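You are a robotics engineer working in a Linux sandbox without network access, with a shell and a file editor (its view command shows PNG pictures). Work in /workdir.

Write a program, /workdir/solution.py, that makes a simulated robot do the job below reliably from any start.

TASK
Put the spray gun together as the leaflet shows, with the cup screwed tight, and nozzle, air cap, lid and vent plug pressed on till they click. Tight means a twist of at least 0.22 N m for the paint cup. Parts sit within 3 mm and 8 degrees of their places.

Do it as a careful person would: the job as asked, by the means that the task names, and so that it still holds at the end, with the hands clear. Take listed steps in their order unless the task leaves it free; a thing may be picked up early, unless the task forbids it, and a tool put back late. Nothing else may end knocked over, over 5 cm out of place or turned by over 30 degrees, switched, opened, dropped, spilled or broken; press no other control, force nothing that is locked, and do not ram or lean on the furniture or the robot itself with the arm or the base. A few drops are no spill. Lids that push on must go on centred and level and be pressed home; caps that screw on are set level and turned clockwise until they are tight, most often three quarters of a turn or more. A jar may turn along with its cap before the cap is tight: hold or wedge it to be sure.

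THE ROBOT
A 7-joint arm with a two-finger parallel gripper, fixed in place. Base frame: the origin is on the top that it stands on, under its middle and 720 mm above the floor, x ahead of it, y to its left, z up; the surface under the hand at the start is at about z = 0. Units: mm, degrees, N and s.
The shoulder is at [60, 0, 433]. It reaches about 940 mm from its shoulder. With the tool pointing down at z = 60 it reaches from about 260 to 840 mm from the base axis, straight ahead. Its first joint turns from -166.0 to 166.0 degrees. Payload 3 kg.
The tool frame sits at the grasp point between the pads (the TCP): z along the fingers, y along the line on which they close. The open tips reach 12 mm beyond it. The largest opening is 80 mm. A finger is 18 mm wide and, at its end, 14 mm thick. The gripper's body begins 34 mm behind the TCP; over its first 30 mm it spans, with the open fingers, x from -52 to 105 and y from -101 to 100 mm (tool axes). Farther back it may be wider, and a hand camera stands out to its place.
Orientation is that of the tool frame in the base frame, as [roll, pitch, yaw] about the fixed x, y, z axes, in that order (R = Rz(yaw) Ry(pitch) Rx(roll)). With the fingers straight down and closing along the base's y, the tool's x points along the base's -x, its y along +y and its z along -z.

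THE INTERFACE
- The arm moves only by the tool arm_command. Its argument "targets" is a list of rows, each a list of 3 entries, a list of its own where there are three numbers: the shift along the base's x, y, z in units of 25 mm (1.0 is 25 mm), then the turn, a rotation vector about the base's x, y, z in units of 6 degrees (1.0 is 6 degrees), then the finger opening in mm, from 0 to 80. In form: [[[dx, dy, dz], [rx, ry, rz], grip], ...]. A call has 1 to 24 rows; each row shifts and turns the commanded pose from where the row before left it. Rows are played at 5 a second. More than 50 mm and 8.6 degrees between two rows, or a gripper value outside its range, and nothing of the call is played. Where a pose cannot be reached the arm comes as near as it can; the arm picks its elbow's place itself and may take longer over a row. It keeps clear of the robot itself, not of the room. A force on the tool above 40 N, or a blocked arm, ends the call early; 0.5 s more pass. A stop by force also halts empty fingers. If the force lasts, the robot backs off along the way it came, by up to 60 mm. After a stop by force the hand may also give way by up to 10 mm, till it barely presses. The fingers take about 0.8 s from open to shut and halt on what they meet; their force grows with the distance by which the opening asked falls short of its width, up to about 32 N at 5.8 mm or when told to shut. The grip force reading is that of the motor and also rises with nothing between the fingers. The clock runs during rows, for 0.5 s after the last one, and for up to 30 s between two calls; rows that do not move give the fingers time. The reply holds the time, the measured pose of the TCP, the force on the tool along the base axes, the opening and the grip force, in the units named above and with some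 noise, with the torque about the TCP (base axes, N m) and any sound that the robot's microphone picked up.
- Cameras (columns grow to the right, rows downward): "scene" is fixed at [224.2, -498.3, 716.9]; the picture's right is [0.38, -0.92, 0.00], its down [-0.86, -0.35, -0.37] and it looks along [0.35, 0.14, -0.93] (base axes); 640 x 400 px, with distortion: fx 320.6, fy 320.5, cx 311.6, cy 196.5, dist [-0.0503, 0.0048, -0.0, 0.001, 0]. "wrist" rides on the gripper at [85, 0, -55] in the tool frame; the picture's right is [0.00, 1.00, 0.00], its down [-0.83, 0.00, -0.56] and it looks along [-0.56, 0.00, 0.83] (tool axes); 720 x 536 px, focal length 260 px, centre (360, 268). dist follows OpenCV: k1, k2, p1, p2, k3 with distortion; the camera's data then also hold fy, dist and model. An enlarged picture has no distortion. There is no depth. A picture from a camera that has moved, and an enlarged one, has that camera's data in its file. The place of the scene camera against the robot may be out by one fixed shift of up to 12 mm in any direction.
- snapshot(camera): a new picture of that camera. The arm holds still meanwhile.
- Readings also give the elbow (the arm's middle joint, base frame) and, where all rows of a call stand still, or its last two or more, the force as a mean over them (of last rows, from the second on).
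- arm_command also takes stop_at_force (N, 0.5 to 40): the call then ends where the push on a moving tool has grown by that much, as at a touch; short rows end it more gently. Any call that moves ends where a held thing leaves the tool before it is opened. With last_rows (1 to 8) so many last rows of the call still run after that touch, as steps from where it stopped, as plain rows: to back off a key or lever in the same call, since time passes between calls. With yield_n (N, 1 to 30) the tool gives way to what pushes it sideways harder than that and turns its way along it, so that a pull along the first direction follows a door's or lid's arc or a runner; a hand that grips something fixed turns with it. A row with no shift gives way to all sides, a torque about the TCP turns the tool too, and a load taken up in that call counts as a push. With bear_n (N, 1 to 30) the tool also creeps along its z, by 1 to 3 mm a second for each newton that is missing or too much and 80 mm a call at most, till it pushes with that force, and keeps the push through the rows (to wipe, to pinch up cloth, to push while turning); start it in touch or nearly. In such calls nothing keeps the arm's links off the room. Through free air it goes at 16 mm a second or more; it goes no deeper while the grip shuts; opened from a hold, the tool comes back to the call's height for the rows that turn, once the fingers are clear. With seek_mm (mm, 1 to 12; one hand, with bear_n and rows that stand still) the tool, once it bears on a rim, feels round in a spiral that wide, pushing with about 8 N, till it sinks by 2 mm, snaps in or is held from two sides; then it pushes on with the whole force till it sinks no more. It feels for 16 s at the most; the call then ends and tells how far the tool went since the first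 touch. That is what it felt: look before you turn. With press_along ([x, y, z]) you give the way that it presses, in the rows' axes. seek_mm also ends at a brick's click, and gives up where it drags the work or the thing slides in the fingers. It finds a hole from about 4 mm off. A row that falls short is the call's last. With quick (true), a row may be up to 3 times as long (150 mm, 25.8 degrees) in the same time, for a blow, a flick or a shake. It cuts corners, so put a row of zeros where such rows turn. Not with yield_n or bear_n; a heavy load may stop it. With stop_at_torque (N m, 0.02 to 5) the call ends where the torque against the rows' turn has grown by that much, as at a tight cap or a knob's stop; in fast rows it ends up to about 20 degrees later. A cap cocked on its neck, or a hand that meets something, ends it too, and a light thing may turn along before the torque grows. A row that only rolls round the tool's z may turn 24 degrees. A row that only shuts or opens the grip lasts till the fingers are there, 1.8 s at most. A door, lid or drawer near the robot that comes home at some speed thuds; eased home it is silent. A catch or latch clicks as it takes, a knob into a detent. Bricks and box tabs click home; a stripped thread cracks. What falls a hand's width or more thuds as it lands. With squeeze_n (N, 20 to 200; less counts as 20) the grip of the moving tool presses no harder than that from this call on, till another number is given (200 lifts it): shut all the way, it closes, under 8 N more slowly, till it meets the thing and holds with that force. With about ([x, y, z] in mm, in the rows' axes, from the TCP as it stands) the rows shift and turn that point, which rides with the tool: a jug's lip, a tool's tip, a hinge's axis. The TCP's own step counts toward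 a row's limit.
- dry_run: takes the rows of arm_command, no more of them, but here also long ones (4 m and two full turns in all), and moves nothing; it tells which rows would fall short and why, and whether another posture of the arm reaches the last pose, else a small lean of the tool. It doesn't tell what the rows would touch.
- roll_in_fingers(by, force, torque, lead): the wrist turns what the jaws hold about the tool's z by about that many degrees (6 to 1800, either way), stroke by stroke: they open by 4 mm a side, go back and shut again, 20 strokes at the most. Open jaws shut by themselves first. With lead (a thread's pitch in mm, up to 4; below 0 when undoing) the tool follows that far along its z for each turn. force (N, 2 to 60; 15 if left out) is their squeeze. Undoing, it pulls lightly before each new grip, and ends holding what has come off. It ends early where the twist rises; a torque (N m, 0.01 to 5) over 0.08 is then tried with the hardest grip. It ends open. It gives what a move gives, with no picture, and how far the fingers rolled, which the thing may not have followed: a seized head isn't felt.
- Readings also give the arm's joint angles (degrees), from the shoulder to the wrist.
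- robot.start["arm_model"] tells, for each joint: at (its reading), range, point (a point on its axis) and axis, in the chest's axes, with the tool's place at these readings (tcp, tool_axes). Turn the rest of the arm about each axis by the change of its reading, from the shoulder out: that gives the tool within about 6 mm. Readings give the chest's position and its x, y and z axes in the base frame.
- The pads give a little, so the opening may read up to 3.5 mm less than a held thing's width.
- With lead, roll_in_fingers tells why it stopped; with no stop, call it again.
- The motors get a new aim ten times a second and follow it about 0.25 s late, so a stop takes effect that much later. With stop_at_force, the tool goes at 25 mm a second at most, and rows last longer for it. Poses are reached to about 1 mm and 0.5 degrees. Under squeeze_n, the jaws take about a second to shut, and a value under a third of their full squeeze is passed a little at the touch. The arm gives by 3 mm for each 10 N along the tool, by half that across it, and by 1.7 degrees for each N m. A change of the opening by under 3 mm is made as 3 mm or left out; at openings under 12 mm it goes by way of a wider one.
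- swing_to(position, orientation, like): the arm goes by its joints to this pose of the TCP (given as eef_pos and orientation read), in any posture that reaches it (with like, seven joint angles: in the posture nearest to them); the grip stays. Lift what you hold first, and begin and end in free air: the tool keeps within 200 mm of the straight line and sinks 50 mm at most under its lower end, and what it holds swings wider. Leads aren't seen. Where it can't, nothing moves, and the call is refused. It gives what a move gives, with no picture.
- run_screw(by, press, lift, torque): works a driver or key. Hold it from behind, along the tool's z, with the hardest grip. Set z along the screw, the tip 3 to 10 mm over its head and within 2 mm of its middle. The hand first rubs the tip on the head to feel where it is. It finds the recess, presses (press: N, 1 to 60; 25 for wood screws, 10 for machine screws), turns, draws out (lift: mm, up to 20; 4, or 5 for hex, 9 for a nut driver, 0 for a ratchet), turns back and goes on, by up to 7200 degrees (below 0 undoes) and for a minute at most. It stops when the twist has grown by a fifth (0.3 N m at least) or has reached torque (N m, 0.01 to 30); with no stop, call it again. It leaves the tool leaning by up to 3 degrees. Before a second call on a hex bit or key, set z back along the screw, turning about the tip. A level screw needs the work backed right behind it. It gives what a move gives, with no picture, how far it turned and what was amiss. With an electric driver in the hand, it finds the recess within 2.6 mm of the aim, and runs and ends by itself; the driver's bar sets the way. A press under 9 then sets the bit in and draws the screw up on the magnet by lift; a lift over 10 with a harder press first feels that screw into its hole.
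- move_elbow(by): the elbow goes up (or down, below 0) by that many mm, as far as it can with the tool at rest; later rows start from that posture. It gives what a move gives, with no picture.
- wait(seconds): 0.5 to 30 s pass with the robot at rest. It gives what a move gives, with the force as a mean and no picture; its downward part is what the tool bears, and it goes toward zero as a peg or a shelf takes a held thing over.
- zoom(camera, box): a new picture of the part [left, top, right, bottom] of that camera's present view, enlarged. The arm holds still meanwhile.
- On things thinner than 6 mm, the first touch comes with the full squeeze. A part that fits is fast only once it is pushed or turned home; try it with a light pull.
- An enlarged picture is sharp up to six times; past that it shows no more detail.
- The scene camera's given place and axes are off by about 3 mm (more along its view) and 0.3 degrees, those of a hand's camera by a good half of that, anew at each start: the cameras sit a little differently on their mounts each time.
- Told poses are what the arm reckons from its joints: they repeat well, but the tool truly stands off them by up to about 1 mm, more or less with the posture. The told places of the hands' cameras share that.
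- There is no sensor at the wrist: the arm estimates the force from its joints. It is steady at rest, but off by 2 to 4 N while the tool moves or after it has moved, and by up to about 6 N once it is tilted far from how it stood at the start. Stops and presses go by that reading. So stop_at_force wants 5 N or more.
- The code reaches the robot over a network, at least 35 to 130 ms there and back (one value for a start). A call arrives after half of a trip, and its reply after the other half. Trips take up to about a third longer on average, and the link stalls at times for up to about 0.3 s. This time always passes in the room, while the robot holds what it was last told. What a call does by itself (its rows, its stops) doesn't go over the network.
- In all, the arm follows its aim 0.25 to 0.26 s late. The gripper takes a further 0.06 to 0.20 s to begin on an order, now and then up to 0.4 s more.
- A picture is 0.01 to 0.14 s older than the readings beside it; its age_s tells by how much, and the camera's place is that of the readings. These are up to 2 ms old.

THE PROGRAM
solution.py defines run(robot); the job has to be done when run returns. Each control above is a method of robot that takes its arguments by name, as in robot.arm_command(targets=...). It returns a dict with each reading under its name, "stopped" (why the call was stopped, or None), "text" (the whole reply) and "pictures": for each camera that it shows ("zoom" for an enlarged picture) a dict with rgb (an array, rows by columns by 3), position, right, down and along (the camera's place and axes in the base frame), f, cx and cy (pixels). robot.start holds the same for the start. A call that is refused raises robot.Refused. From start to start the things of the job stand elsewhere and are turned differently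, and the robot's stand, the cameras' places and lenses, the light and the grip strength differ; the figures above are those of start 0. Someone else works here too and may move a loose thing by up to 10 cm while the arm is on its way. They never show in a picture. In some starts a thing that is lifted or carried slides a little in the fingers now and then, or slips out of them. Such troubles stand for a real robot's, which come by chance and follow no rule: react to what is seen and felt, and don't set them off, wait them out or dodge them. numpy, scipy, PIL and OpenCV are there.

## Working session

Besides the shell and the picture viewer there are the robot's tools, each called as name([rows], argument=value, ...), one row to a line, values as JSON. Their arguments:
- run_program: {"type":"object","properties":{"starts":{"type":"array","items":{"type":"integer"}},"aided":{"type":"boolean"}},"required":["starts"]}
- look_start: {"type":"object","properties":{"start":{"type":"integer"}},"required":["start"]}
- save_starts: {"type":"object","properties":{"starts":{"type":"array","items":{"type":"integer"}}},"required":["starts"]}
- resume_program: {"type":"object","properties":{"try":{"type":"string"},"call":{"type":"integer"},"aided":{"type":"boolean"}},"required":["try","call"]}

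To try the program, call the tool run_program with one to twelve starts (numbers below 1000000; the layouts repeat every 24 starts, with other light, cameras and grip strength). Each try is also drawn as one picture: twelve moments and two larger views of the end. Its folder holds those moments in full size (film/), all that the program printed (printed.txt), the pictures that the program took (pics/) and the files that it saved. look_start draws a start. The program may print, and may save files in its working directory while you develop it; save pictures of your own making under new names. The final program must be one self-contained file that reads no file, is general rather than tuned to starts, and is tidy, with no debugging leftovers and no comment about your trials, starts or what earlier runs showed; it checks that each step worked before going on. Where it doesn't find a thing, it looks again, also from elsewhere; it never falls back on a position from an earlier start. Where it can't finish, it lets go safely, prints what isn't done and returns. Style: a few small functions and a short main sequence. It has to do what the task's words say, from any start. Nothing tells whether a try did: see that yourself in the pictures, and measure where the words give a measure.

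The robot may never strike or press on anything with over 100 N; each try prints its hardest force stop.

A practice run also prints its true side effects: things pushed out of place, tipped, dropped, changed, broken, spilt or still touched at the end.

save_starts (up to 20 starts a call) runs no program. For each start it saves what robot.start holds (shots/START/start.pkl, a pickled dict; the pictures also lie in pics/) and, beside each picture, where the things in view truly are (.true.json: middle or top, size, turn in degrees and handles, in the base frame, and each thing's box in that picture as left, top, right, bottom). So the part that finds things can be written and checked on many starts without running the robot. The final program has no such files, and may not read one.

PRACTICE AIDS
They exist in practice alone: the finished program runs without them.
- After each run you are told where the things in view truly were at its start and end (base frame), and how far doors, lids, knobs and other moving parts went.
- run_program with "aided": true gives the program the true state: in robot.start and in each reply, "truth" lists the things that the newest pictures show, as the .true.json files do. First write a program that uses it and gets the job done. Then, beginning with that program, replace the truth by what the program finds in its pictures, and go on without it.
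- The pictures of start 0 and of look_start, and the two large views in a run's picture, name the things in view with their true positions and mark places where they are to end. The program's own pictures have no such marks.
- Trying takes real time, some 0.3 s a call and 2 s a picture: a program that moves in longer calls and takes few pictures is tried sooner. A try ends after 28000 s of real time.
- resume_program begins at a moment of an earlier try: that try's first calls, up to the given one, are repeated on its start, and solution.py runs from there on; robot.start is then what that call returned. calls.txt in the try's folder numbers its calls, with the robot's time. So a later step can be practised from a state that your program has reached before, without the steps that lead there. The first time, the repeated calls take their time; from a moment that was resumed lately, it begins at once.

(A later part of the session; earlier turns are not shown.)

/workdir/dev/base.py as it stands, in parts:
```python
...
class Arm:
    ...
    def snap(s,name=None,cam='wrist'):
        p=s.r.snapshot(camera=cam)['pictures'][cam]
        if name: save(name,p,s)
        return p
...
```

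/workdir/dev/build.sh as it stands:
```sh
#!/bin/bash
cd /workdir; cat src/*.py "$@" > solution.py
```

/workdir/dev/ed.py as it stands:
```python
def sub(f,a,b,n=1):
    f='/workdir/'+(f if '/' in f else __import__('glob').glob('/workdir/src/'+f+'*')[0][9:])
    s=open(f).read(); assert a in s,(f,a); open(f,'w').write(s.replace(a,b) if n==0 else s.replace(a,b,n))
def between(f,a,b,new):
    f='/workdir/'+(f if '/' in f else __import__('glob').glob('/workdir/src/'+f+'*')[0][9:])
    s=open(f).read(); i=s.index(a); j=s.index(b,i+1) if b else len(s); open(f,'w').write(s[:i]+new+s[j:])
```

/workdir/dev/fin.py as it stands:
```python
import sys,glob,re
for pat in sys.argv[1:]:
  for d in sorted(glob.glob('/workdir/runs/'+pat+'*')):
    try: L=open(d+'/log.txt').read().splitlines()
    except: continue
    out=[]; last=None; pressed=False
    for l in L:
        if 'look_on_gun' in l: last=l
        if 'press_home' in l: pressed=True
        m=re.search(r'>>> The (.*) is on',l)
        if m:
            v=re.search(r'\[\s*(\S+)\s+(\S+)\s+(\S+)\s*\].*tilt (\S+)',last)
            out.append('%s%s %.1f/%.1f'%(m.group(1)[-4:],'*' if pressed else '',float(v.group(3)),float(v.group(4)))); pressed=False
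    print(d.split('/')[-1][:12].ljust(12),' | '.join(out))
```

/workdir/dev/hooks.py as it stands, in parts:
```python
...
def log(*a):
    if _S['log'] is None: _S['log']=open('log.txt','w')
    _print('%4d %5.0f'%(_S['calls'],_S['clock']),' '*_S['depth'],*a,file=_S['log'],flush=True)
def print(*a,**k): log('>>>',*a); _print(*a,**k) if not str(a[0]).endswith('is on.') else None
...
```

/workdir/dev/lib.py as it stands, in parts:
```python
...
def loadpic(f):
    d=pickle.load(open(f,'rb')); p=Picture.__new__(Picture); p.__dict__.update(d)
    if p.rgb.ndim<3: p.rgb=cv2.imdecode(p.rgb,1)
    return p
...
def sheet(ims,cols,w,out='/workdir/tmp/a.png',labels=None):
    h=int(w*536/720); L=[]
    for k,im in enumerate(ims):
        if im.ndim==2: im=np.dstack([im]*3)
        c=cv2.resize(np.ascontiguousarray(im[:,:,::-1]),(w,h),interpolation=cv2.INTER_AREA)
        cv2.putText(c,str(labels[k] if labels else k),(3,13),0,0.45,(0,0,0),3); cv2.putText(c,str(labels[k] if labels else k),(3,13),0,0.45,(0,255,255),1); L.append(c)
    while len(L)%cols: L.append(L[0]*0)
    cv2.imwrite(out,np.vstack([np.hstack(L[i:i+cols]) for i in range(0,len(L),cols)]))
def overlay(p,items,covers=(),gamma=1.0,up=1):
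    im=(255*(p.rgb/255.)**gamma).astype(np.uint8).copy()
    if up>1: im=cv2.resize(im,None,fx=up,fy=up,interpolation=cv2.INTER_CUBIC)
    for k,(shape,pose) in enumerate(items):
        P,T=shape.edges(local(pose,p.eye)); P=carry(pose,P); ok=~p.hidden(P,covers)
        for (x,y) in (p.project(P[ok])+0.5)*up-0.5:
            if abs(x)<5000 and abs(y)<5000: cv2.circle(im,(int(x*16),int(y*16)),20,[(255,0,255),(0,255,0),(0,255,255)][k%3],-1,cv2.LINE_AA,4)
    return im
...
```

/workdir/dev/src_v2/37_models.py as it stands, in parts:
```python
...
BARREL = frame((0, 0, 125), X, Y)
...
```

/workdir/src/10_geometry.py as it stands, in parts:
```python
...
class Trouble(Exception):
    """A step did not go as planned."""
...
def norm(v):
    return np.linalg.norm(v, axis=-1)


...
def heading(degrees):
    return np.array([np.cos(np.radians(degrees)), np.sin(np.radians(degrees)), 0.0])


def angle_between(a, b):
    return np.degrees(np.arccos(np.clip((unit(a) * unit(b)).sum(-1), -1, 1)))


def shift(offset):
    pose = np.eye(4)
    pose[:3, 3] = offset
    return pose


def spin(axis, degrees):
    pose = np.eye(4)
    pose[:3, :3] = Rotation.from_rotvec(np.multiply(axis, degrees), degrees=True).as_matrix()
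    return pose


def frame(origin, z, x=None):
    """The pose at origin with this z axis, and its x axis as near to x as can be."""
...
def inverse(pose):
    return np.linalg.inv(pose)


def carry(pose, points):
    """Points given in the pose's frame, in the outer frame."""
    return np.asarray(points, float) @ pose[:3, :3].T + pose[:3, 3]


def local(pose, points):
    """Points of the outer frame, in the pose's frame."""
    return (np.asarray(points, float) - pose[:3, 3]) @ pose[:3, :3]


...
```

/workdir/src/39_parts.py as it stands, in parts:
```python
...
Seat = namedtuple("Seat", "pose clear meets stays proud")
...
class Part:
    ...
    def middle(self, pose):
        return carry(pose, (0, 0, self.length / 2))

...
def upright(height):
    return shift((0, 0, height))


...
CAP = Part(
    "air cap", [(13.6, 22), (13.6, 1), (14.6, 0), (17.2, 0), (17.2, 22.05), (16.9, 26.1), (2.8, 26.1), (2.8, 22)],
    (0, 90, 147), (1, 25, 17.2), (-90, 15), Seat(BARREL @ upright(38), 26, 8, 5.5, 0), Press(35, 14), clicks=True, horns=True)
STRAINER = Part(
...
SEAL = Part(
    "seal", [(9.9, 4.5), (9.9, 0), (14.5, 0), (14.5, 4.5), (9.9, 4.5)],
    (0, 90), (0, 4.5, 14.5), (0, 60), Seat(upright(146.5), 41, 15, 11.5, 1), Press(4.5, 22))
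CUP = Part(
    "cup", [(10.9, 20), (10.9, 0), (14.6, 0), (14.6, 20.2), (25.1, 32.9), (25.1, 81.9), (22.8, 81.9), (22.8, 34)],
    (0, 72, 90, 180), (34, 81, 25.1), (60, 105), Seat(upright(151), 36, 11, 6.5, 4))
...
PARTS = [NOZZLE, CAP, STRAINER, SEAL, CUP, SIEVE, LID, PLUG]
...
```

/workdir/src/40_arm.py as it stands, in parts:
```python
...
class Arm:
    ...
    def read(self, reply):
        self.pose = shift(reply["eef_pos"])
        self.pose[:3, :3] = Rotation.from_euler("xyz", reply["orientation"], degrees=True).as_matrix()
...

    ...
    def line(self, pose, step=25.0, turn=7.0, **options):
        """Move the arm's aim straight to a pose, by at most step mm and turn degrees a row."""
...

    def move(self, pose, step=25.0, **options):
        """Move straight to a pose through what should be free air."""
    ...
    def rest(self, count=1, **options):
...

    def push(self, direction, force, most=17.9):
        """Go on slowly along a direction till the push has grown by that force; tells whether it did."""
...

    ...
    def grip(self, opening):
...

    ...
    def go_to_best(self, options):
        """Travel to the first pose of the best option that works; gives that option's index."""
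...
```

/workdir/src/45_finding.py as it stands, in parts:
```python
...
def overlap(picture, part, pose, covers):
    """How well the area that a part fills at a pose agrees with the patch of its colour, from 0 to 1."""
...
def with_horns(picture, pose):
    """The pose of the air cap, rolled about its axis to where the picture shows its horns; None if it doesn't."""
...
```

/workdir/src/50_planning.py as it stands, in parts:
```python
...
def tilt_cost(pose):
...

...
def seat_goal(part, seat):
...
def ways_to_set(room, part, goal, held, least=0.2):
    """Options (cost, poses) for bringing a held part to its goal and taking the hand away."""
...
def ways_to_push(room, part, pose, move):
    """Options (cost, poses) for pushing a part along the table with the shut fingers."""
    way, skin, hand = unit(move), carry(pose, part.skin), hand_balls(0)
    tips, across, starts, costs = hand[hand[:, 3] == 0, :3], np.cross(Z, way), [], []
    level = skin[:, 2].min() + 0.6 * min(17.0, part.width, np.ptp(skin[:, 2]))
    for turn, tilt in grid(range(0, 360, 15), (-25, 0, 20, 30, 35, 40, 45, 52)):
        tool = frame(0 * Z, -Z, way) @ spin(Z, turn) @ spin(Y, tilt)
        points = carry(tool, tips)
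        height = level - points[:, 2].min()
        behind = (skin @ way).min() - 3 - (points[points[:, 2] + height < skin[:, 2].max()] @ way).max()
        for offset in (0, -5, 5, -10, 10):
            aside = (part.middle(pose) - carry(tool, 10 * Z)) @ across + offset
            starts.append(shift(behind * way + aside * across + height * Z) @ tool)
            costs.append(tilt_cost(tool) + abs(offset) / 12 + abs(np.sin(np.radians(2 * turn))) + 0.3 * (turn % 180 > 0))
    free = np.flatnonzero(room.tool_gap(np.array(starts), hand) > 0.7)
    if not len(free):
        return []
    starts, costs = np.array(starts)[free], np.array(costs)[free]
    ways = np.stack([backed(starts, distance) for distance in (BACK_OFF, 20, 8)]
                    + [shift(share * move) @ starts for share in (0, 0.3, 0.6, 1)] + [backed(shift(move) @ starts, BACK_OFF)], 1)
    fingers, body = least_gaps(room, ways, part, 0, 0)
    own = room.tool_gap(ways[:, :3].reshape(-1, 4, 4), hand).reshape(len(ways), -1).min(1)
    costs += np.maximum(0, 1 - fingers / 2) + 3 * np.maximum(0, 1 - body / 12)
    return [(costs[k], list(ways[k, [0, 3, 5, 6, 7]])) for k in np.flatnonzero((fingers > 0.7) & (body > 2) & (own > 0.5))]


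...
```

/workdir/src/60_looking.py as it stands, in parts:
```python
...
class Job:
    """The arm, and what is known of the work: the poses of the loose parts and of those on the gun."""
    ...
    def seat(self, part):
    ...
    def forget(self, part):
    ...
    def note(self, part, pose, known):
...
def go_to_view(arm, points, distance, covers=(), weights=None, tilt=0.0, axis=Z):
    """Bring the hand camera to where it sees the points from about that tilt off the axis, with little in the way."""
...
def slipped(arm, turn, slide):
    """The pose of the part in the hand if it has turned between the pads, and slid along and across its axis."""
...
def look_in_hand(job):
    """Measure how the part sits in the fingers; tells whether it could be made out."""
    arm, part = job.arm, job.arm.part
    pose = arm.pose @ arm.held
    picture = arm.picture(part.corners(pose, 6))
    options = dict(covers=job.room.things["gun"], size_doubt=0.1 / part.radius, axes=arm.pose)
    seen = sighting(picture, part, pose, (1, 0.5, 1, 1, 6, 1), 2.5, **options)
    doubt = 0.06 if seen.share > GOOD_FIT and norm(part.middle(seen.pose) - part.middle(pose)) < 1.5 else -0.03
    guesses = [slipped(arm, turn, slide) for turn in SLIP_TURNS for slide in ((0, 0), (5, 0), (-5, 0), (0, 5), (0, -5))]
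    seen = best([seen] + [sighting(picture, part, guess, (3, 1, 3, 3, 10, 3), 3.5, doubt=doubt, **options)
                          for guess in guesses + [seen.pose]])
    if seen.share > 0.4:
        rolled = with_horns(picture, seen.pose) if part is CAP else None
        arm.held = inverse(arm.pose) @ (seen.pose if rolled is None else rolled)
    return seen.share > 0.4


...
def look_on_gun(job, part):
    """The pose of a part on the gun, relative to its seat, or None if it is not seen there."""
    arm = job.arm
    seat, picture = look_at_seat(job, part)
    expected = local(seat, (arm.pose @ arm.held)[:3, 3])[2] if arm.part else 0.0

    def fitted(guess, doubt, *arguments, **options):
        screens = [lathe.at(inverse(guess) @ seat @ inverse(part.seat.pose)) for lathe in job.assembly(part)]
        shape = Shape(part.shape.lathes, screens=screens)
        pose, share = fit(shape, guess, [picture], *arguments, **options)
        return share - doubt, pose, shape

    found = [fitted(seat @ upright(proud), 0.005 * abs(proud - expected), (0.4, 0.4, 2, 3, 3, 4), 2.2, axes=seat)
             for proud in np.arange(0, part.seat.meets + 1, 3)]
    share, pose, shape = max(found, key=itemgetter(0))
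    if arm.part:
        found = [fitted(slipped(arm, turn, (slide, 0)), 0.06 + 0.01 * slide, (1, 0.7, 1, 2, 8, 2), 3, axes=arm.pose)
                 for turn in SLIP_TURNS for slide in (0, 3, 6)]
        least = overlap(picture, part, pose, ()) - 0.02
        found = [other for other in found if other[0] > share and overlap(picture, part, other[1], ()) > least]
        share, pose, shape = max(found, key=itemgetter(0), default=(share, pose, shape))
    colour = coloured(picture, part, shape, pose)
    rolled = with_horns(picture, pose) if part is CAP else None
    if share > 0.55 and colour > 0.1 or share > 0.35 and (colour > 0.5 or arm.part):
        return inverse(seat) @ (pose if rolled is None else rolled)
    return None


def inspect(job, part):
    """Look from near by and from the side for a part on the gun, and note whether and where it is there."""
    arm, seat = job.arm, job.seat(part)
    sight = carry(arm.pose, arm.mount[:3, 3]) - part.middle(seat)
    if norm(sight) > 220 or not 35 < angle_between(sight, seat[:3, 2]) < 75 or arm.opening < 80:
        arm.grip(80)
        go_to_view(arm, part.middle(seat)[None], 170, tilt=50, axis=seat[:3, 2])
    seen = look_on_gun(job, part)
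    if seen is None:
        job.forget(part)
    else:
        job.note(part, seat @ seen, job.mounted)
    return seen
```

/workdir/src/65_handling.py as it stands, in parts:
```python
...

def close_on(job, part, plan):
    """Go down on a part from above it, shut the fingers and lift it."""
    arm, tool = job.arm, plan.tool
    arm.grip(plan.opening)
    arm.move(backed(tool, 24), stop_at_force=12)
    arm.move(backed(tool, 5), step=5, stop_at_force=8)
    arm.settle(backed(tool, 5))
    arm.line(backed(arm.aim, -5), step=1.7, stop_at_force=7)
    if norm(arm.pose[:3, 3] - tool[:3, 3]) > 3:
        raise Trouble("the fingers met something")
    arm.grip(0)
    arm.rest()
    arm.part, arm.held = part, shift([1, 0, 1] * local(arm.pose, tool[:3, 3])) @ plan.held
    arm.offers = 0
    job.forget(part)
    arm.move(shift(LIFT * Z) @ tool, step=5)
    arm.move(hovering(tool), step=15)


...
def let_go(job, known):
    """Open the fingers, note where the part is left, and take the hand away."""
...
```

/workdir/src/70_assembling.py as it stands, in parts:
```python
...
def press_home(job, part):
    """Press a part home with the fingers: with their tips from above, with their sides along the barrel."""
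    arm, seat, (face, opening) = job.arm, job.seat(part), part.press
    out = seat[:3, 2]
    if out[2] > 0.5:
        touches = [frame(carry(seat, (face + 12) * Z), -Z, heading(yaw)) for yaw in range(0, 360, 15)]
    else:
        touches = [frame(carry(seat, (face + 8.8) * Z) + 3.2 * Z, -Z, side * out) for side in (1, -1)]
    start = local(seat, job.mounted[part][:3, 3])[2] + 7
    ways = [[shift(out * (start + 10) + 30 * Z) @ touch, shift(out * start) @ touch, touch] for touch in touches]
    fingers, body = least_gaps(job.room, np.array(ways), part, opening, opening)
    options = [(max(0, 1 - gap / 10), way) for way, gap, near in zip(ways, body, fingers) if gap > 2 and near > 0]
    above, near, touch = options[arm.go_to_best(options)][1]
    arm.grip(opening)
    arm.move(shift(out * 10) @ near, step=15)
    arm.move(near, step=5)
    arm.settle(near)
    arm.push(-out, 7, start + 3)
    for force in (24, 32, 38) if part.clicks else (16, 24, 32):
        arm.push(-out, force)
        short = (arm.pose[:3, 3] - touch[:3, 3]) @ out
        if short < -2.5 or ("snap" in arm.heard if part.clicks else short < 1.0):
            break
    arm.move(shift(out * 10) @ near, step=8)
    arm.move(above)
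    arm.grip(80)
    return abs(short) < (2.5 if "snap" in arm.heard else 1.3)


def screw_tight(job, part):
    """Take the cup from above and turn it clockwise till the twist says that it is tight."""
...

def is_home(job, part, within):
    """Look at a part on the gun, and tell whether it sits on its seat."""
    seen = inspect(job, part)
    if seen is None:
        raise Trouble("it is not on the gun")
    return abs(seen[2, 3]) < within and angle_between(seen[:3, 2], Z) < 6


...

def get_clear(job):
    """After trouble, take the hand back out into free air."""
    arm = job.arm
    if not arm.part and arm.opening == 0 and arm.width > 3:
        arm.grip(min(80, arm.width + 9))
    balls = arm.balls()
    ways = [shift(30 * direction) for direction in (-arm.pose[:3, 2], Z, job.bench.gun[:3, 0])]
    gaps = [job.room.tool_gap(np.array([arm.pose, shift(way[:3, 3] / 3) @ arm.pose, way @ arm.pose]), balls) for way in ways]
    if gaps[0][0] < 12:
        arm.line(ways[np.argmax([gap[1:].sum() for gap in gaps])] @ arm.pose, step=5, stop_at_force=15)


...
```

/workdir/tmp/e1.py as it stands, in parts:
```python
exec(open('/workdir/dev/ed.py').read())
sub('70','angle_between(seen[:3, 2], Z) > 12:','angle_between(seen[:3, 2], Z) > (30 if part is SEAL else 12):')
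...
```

View /workdir/tmp/a.png

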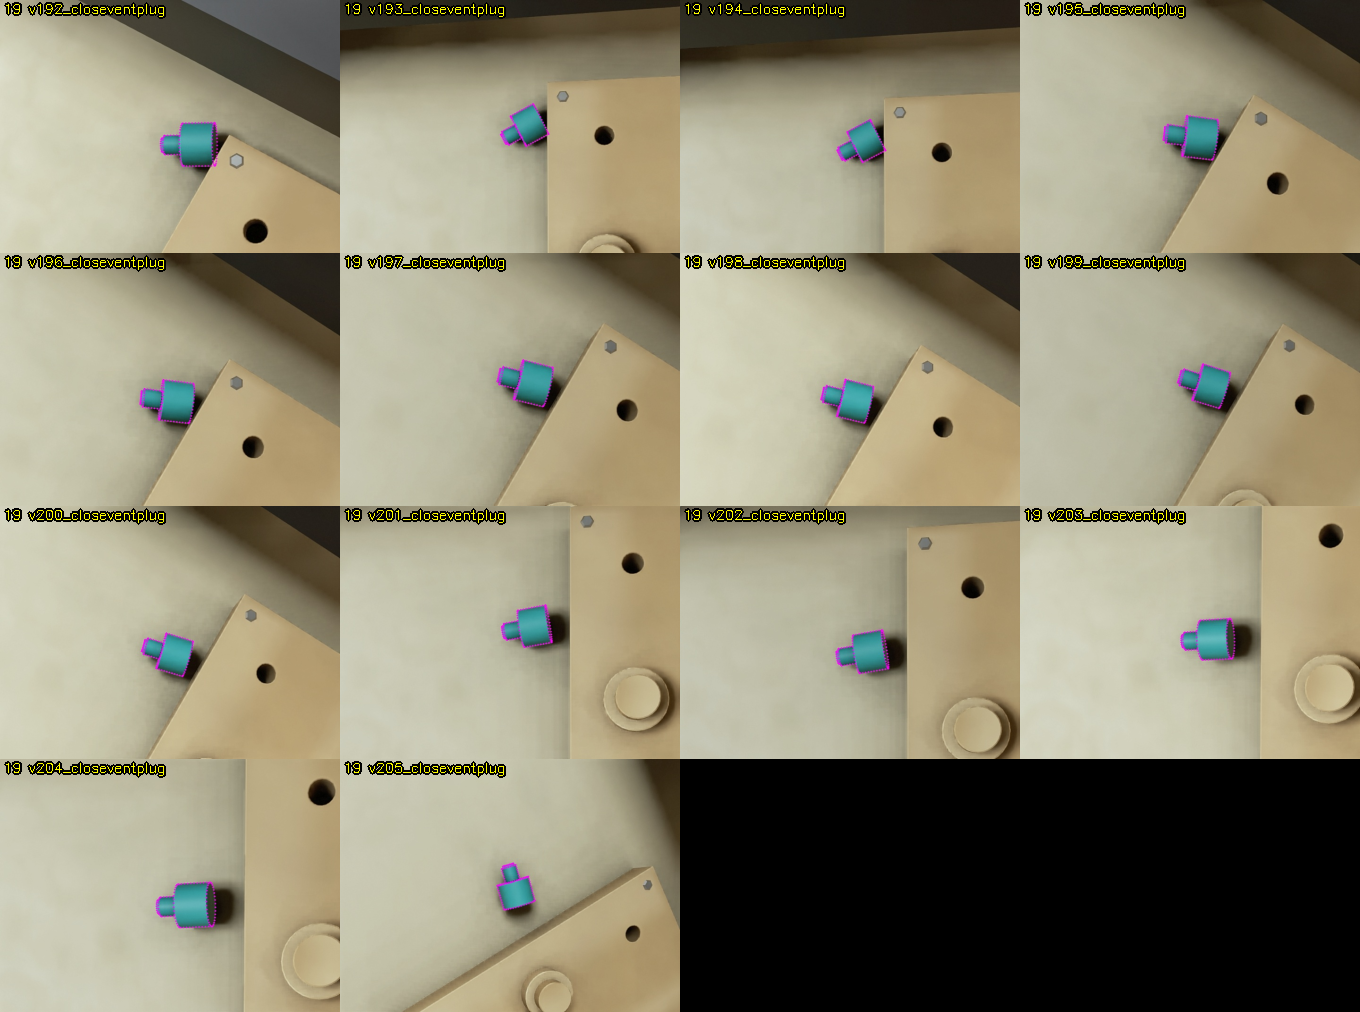

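```bash
cd /workdir; export OMP_NUM_THREADS=1 OPENBLAS_NUM_THREADS=1; cat tmp/g1.py; cat > tmp/e.py <<'E'
exec(open('/workdir/dev/ed.py').read())
sub('50','''costs.append(tilt_cost(tool) + abs(offset) / 12 + abs(np.sin(np.radians(2 * turn))) + 0.3 * (turn % 180 > 0))''',
'''costs.append(tilt_cost(tool) + 3 * (tool[:3, 2] @ way) ** 2 + abs(offset) / 12 + abs(np.sin(np.radians(2 * turn))))''')
sub('60','''    if seen.share > 0.4:
        rolled = with_horns(picture, seen.pose) if part is CAP else None
        arm.held = inverse(arm.pose) @ (seen.pose if rolled is None else rolled)
    return seen.share > 0.4
''','''    if seen.share < 0.4:
        return False
    rolled = with_horns(picture, seen.pose) if part is CAP else seen.pose
    arm.held = inverse(arm.pose) @ (seen.pose if rolled is None else rolled)
    return rolled is not None
''')
sub('60','''    if arm.part:
        found = [fitted(slipped(arm, turn, (slide, 0)), 0.06 + 0.01 * slide, (1, 0.7, 1, 2, 8, 2), 3, axes=arm.pose)
                 for turn in SLIP_TURNS for slide in (0, 3, 6)]
        least = overlap(picture, part, pose, ()) - 0.02
        found = [other for other in found if other[0] > share and overlap(picture, part, other[1], ()) > least]
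        share, pose, shape = max(found, key=itemgetter(0), default=(share, pose, shape))
''','''    if arm.part:
        found = [fitted(slipped(arm, turn, (slide, 0)), 0.06 + 0.01 * slide, (1, 0.7, 1, 2, 8, 2), 3, axes=arm.pose)
                 for turn in SLIP_TURNS for slide in (0, 3, 6)]
    elif share < 0.68:
        found = [fitted(seat @ upright(proud) @ spin(heading(side), tilt), 0.06, (1.5, 1.5, 2, 7, 7, 4), 3, axes=seat)
                 for proud, tilt in ((part.seat.meets - 3, 13), (part.seat.meets, 26)) for side in range(0, 360, 45)]
    least = overlap(picture, part, pose, ()) - 0.02
    found = [other for other in found if other[0] > share and overlap(picture, part, other[1], ()) > least]
    share, pose, shape = max(found, key=itemgetter(0), default=(share, pose, shape))
''')
sub('39','Seat(BARREL @ upright(38), 26, 8, 5.5, 0)','Seat(BARREL @ upright(38), 26, 8, 3.8, 0)')
E
python3 tmp/e.py
```

```text
exec(open('/workdir/dev/lib.py').read())
import re,types
NAMES={p.name.replace(' ',''):p for p in PARTS}; FN={p.name:p for p in PARTS}
for d in sorted(sum((glob.glob('/workdir/runs/'+g+'*') for g in sys.argv[1].split(',')),[])):
    for l in open(d+'/log.txt'):
        m=re.search(r'look_in_hand .* (v\d+_hand\S+)',l)
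        if m: hp=loadpic(d+'/'+m.group(1)+'.pkl')
        m=re.search(r'look_on_gun (None|\[.*?\]) (\S+).*HELD tilt (\S+) (\[.*?\])? (v\d+_on(\S+))',l)
        if not m or len(sys.argv)>2 and not re.search(sys.argv[2],l): continue
        part=NAMES[m.group(6)]; p=loadpic(d+'/'+m.group(5)+'.pkl')
        job=Job.__new__(Job); job.bench=types.SimpleNamespace(gun=p.gun); job.mounted={FN[k]:v for k,v in p.mounted.items()}
        job.arm=types.SimpleNamespace(part=part,pose=p.tool,held=inverse(hp.tool)@hp.items[0])
        look_at_seat=lambda job,part:(p.items[1]@part.seat.pose,p)
        F=[]; f0=globals().setdefault('f0',fit)
        def fit(*a,**k): r=f0(*a,**k); F.append(r[1]); return r
        t=time.time(); r=look_on_gun(job,part)
        print(d[14:].replace('start',''),part.name,'old',m.group(1),m.group(2),'T',m.group(4),'new',None if r is None else (r[:3,3].round(1),round(float(angle_between(r[:3,2],Z)),1)),'%.2f %.2f %.1fs'%(max(F[:-15]),max(F[-15:]),time.time()-t),flush=True)
```

```bash
cd /workdir; export OMP_NUM_THREADS=1 OPENBLAS_NUM_THREADS=1; cat > tmp/g3.py <<'E'
# replay look_on_gun for parts not held; prints those that changed
exec(open('/workdir/dev/lib.py').read())
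import re,types
NAMES={p.name.replace(' ',''):p for p in PARTS}; FN={p.name:p for p in PARTS}; ims=[];labels=[]
for d in sorted(sum((glob.glob('/workdir/runs/'+g+'*') for g in sys.argv[1].split(',')),[])):
    for l in open(d+'/log.txt'):
        m=re.search(r'look_on_gun (None|\[.*?\]) (\S+) col \S+  tilt (\S+) (\[.*?\])? (v\d+_on(\S+))',l)
        if not m or float(m.group(2))>0.69: continue
        part=NAMES[m.group(6)]; p=loadpic(d+'/'+m.group(5)+'.pkl')
        job=Job.__new__(Job); job.bench=types.SimpleNamespace(gun=p.gun); job.mounted={FN[k]:v for k,v in p.mounted.items()}
        job.arm=types.SimpleNamespace(part=None,pose=p.tool,held=None)
        seat=p.items[1]@part.seat.pose
        look_at_seat=lambda job,part:(seat,p)
        t=time.time(); r=look_on_gun(job,part)
        tilt=-1 if r is None else float(angle_between(r[:3,2],Z))
        changed=abs(tilt-float(m.group(3)))>0.5
        if changed or r is None: print(d[14:].replace('start',''),m.group(5),'old',m.group(1),m.group(2),m.group(3),'T',m.group(4),'new',None if r is None else (r[:3,3].round(1),round(tilt,1)),'%.1fs'%(time.time()-t),flush=True)
        if changed and r is not None: ims.append(overlay(p,[(part.shape,seat@r)])); labels.append(d[14:]+m.group(5))
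if ims: sheet(ims,3,420,labels=labels)
E
python3 tmp/g3.py 027,028,029,030
```

```text
027_1 v066_onventplug old None 0.30 1.4 T [-850.91 -472.88 -973.  ] new None 0.4s
027_1 v067_onventplug old None 0.30 1.4 T [-850.91 -472.88 -973.  ] new None 0.4s
027_6 v016_onnozzle old [-0.03 -0.02  0.23] 0.67 1.8 T [-0.36  0.23  0.  ] new (array([-0. , -0. ,  0.2]), 0.9) 0.3s
028_12 v074_onventplug old [-0.16  0.22  6.62] 0.62 4.6 T [0.34 1.95 5.  ] new (array([-0.1, -0. ,  4.9]), 13.6) 0.4s
029_17 v019_onaircap old None 0.27 -1.0 T [148.17   1.34 -89.  ] new None 0.8s
029_18 v078_onventplug old [-0.41  0.33  6.26] 0.67 7.2 T [-1.87  0.79  5.  ] new (array([ 0., -0.,  5.]), 12.5) 0.5s
030_15 v043_oncup old None 0.18 -1.0 T [  33.41  138.76 -166.95] new None 1.3s
030_15 v082_onventplug old [0.01 0.28 6.09] 0.66 8.5 T [-0.73  2.79  5.  ] new (array([-0.3, -0. ,  5.5]), 12.6) 0.5s
030_19 v022_onaircap old None 0.52 -1.0 T [ 3.53 -1.56 -4.  ] new (array([-0.5,  0.1,  5. ]), 15.9) 0.8s
030_19 v023_onaircap old None 0.51 -1.0 T [ 3.53 -1.56 -4.  ] new (array([-0.4,  0.1,  5.1]), 16.0) 0.7s
030_19 v039_onaircap old None 0.44 -1.0 T [ 3.53 -1.56 -4.  ] new (array([-0.1,  0.1,  4.9]), 15.9) 0.7s
030_19 v094_onaircap old None 0.43 -1.0 T [ 3.53 -1.56 -4.  ] new (array([-0.1,  0.1,  4.9]), 15.9) 0.8s
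030_19 v098_onaircap old None 0.33 -1.0 T [ 4.53 -1.55 -7.  ] new (array([-0.8,  0.2,  6.5]), 22.6) 0.8s
030_19 v138_onaircap old None 0.26 -1.0 T [  15.66  -40.52 -107.  ] new None 0.7s
030_19 v139_onaircap old None 0.25 -1.0 T [  15.66  -40.52 -107.  ] new None 0.7s
030_19 v163_onseal old [-0.06  0.27  9.96] 0.64 8.6 T [-0.98  0.24 11.25] new (array([ 0.2, -0.2, 11.4]), 16.0) 0.5s
030_19 v164_onseal old [-0.06  0.27  9.98] 0.65 8.9 T [-0.98  0.24 11.25] new (array([ 0.3, -0.2, 11.4]), 16.1) 0.5s
030_19 v217_onventplug old [0.1  0.14 5.79] 0.62 6.9 T [-1.98  1.24  5.  ] new (array([-0.1, -0.1,  5. ]), 14.6) 0.5s
```

View /workdir/tmp/a.png

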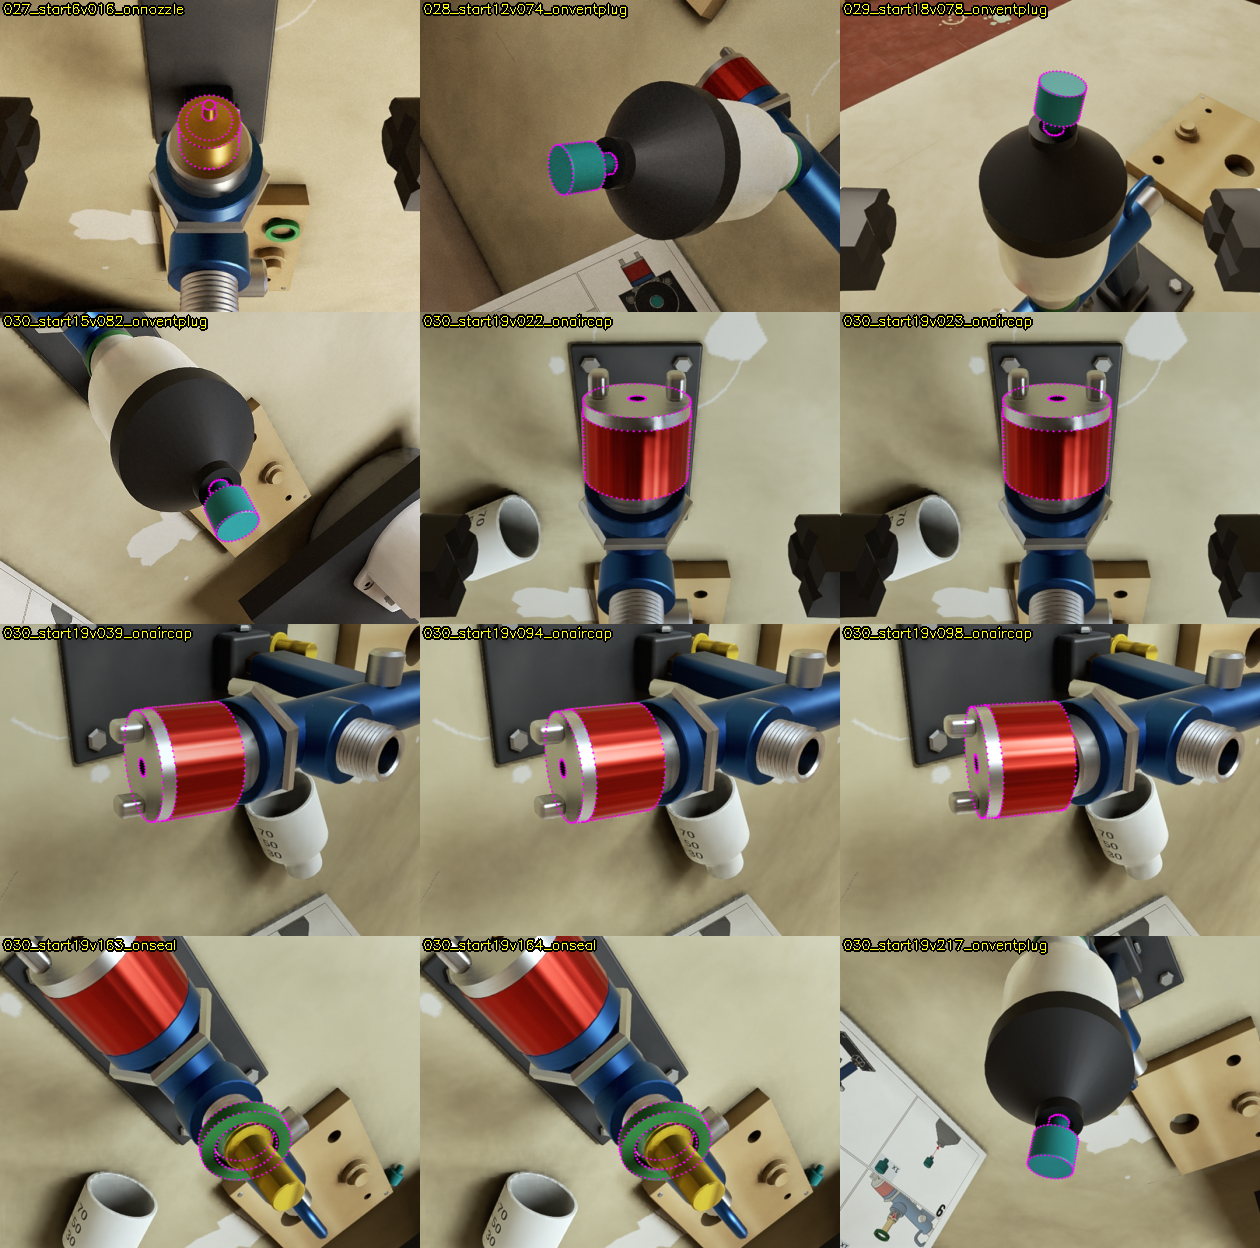

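```bash
cd /workdir; export OMP_NUM_THREADS=1 OPENBLAS_NUM_THREADS=1; cat > tmp/e.py <<'E'
exec(open('/workdir/dev/ed.py').read())
sub('70','''    for force in (24, 32, 38) if part.clicks else (16, 24, 32):
        arm.push(-out, force)
        short = (arm.pose[:3, 3] - touch[:3, 3]) @ out
        if short < -2.5 or ("snap" in arm.heard if part.clicks else short < 1.0):
            break
''','''    for force in (24, 27, 33, 38, 33) if part.clicks else (16, 24, 32):
        clicked = "snap" in arm.heard
        arm.push(-out, force)
        short = (arm.pose[:3, 3] - touch[:3, 3]) @ out
        if short < -2.5 or (clicked if part.clicks else short < 1.0):
            break
''')
between('70','def is_home','def get_clear','''def take_off(job, part):
    """Take a part that sits askew off the gun again, with the grasp that put it on, unless it is stuck."""
    arm, pose = job.arm, job.mounted[part]
    goal = seat_goal(part, job.seat(part))._replace(poses=np.array([pose @ spin(Z, roll) for roll in part.rolls]))
    options = [(cost, poses[::-1]) for cost, poses in ways_to_set(job.room, part, goal, arm.held, least=-1)]
    _, tool, _, away = options[arm.go_to_best(options)][1]
    arm.grip(min(80, part.width + 12))
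    arm.move(tool, step=5, stop_at_force=8)
    grasp(job, part, inverse(tool) @ pose if part is CAP else arm.held)
    if arm.line(away, step=3, stop_at_force=25):
        let_go(job, job.mounted)


def sits_within(job, part, proud, degrees):
    """Whether a part on the gun, as it was last seen, is that near to its seat."""
    seen = inverse(job.seat(part)) @ job.mounted[part]
    rolled = part is CAP and abs(seen[1, 0]) > 0.13
    return -3.5 < seen[2, 3] < proud and angle_between(seen[:3, 2], Z) < degrees and not rolled


def make_fast(job, part):
    """Press or screw a part that is on the gun home, and see that it is."""
    fast = "snap" in job.arm.heard if part.clicks else part not in (SEAL, CUP)
    for attempt in range(3):
        if not inspect(job, part, afresh=attempt == 2):
            raise Trouble("it is not on the gun")
        if fast and (sits_within(job, part, 0.9, 3) or attempt == 2 and sits_within(job, part, 2.0, 6)):
            job.note(part, job.seat(part), job.mounted)
            return
        if attempt < 2 and (part.press or part is CUP):
            fast = press_home(job, part) if part.press else screw_tight(job, part)
    take_off(job, part)
    raise Trouble("it did not go home")


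''')
sub('60','''def inspect(job, part):
    """Look from near by and from the side for a part on the gun, and note whether and where it is there."""
    arm, seat = job.arm, job.seat(part)
    sight = carry(arm.pose, arm.mount[:3, 3]) - part.middle(seat)
    if norm(sight) > 220 or not 35 < angle_between(sight, seat[:3, 2]) < 75 or arm.opening < 80:
        arm.grip(80)
        go_to_view(arm, part.middle(seat)[None], 170, tilt=50, axis=seat[:3, 2])
''','''def inspect(job, part, afresh=False):
    """Look from near by and from the side for a part on the gun, and note where it is; tells whether it is there."""
    arm, seat = job.arm, job.seat(part)
    sight = carry(arm.pose, arm.mount[:3, 3]) - part.middle(seat)
    if afresh or norm(sight) > 220 or not 35 < angle_between(sight, seat[:3, 2]) < 75 or arm.opening < 80:
        arm.grip(80)
        go_to_view(arm, part.middle(seat)[None], 170, tilt=60 if afresh else 50, axis=seat[:3, 2])
''')
sub('60','''        job.note(part, seat @ seen, job.mounted)
    return seen
''','''        job.note(part, seat @ seen, job.mounted)
    return seen is not None
''')
sub('65','''def close_on(job, part, plan):''','''def grasp(job, part, held):
    """Shut the fingers on a part, which then has that pose in the tool's frame."""
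    arm = job.arm
    arm.grip(0)
    arm.rest()
    arm.part, arm.held, arm.offers = part, held, 0
    job.forget(part)


def close_on(job, part, plan):''')
sub('65','''    arm.grip(0)
    arm.rest()
    arm.part, arm.held = part, shift([1, 0, 1] * local(arm.pose, tool[:3, 3])) @ plan.held
    arm.offers = 0
    job.forget(part)
''','''    grasp(job, part, shift([1, 0, 1] * local(arm.pose, tool[:3, 3])) @ plan.held)
''')
E
python3 tmp/e.py; grep -n "grasp" src/50_planning.py | head -20; grep -n "BARREL" src/37_models.py; grep -h "with_horns" -A1 runs/02[789]*/log.txt runs/030*/log.txt | grep -B1 "look_on_gun.*col [0-9.]*  tilt" | grep with_horns | sed -E 's/.*with_horns //; s/ [0-9.]+s$//; s/.*level (-?[0-9.]+).*/\1/' | sort -n | tr '\n' ' '
```

```text
62:def ways_to_take(room, part, pose, gripped, grasps, for_seat):
63:    """Of grasps that differ only by a shift, those that are free, as (cost, tool pose, opening).
67:    helds = np.array([grasp.held for grasp in grasps])
80:    tools, costs = tools[picked], np.array([grasps[k].cost for k in picked])
120:    for lean, grasps in part.grasps.items():
121:        release = inverse(grasps[0].held)
137:        for cost, tool, opening in ways_to_take(arm.room, part, pose, gripped, part.grasps[lean], goal.is_seat)[:3]:
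4:BARREL = frame((0, 0, 125), X, Y)
8:            (5.25, 37.8), (0, 37.8)], BARREL),
-5.0 -3.0 -3.0 -3.0 -3.0 -3.0 -3.0 -3.0 -2.0 -2.0 -2.0 -2.0 -2.0 -2.0 -1.0 -1.0 -1.0 -1.0 -1.0 -1.0 -1.0 -0.0 0.0 0.0 None None None None None None None None 1.0 1.0 1.0 2.0 2.0 2.0 3.0 3.0 
```

```bash
cd /workdir; export OMP_NUM_THREADS=1 OPENBLAS_NUM_THREADS=1; sed -i 's/def grasp(job/def shut_on(job/; s/    grasp(job, part/    shut_on(job, part/' src/65_handling.py src/70_assembling.py; cat > tmp/e.py <<'E'
exec(open('/workdir/dev/ed.py').read())
sub('70','''    return abs(short) < (2.5 if "snap" in arm.heard else 1.3)''','''    return not part.clicks or "snap" in arm.heard or abs(short) < 1.3''')
E
python3 tmp/e.py; cat > dev/snaps.py <<'E'
import sys,glob,re,collections
R=collections.defaultdict(list)
for pat in sys.argv[1:]:
  for d in sorted(glob.glob('/workdir/runs/'+pat+'*')):
    try: L=open(d+'/log.txt').read().splitlines()
    except: continue
    part=None; where=''
    for l in L:
        m=re.search(r' put_on (.*)',l)
        if m: part=m.group(1); where='g'
        if 'feel_in' in l: where=''
        if 'snap' in l and 'arm_command' in l:
            m=re.search(r"stop_at_force': (\d+)",l); R[part].append((int(m.group(1)) if m else -1,where))
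for k,v in R.items(): print(k,' '.join('%d%s:%d'%(*a,n) for a,n in sorted(collections.Counter(v).items())))
E
python3 dev/snaps.py 027 028 029 030
```

```text
nozzle 24:21 32:1
air cap 15g:12 24:10
lid 8g:1 15g:6 24:14
vent plug 7:1 15g:5 24:12 32:1
```

```bash
cd /workdir; dev/build.sh dev/hooks.py; python3 -c "import ast;ast.parse(open('solution.py').read())"; python3 -m pyflakes solution.py 2>/dev/null | head
```

```text
(no output)
```

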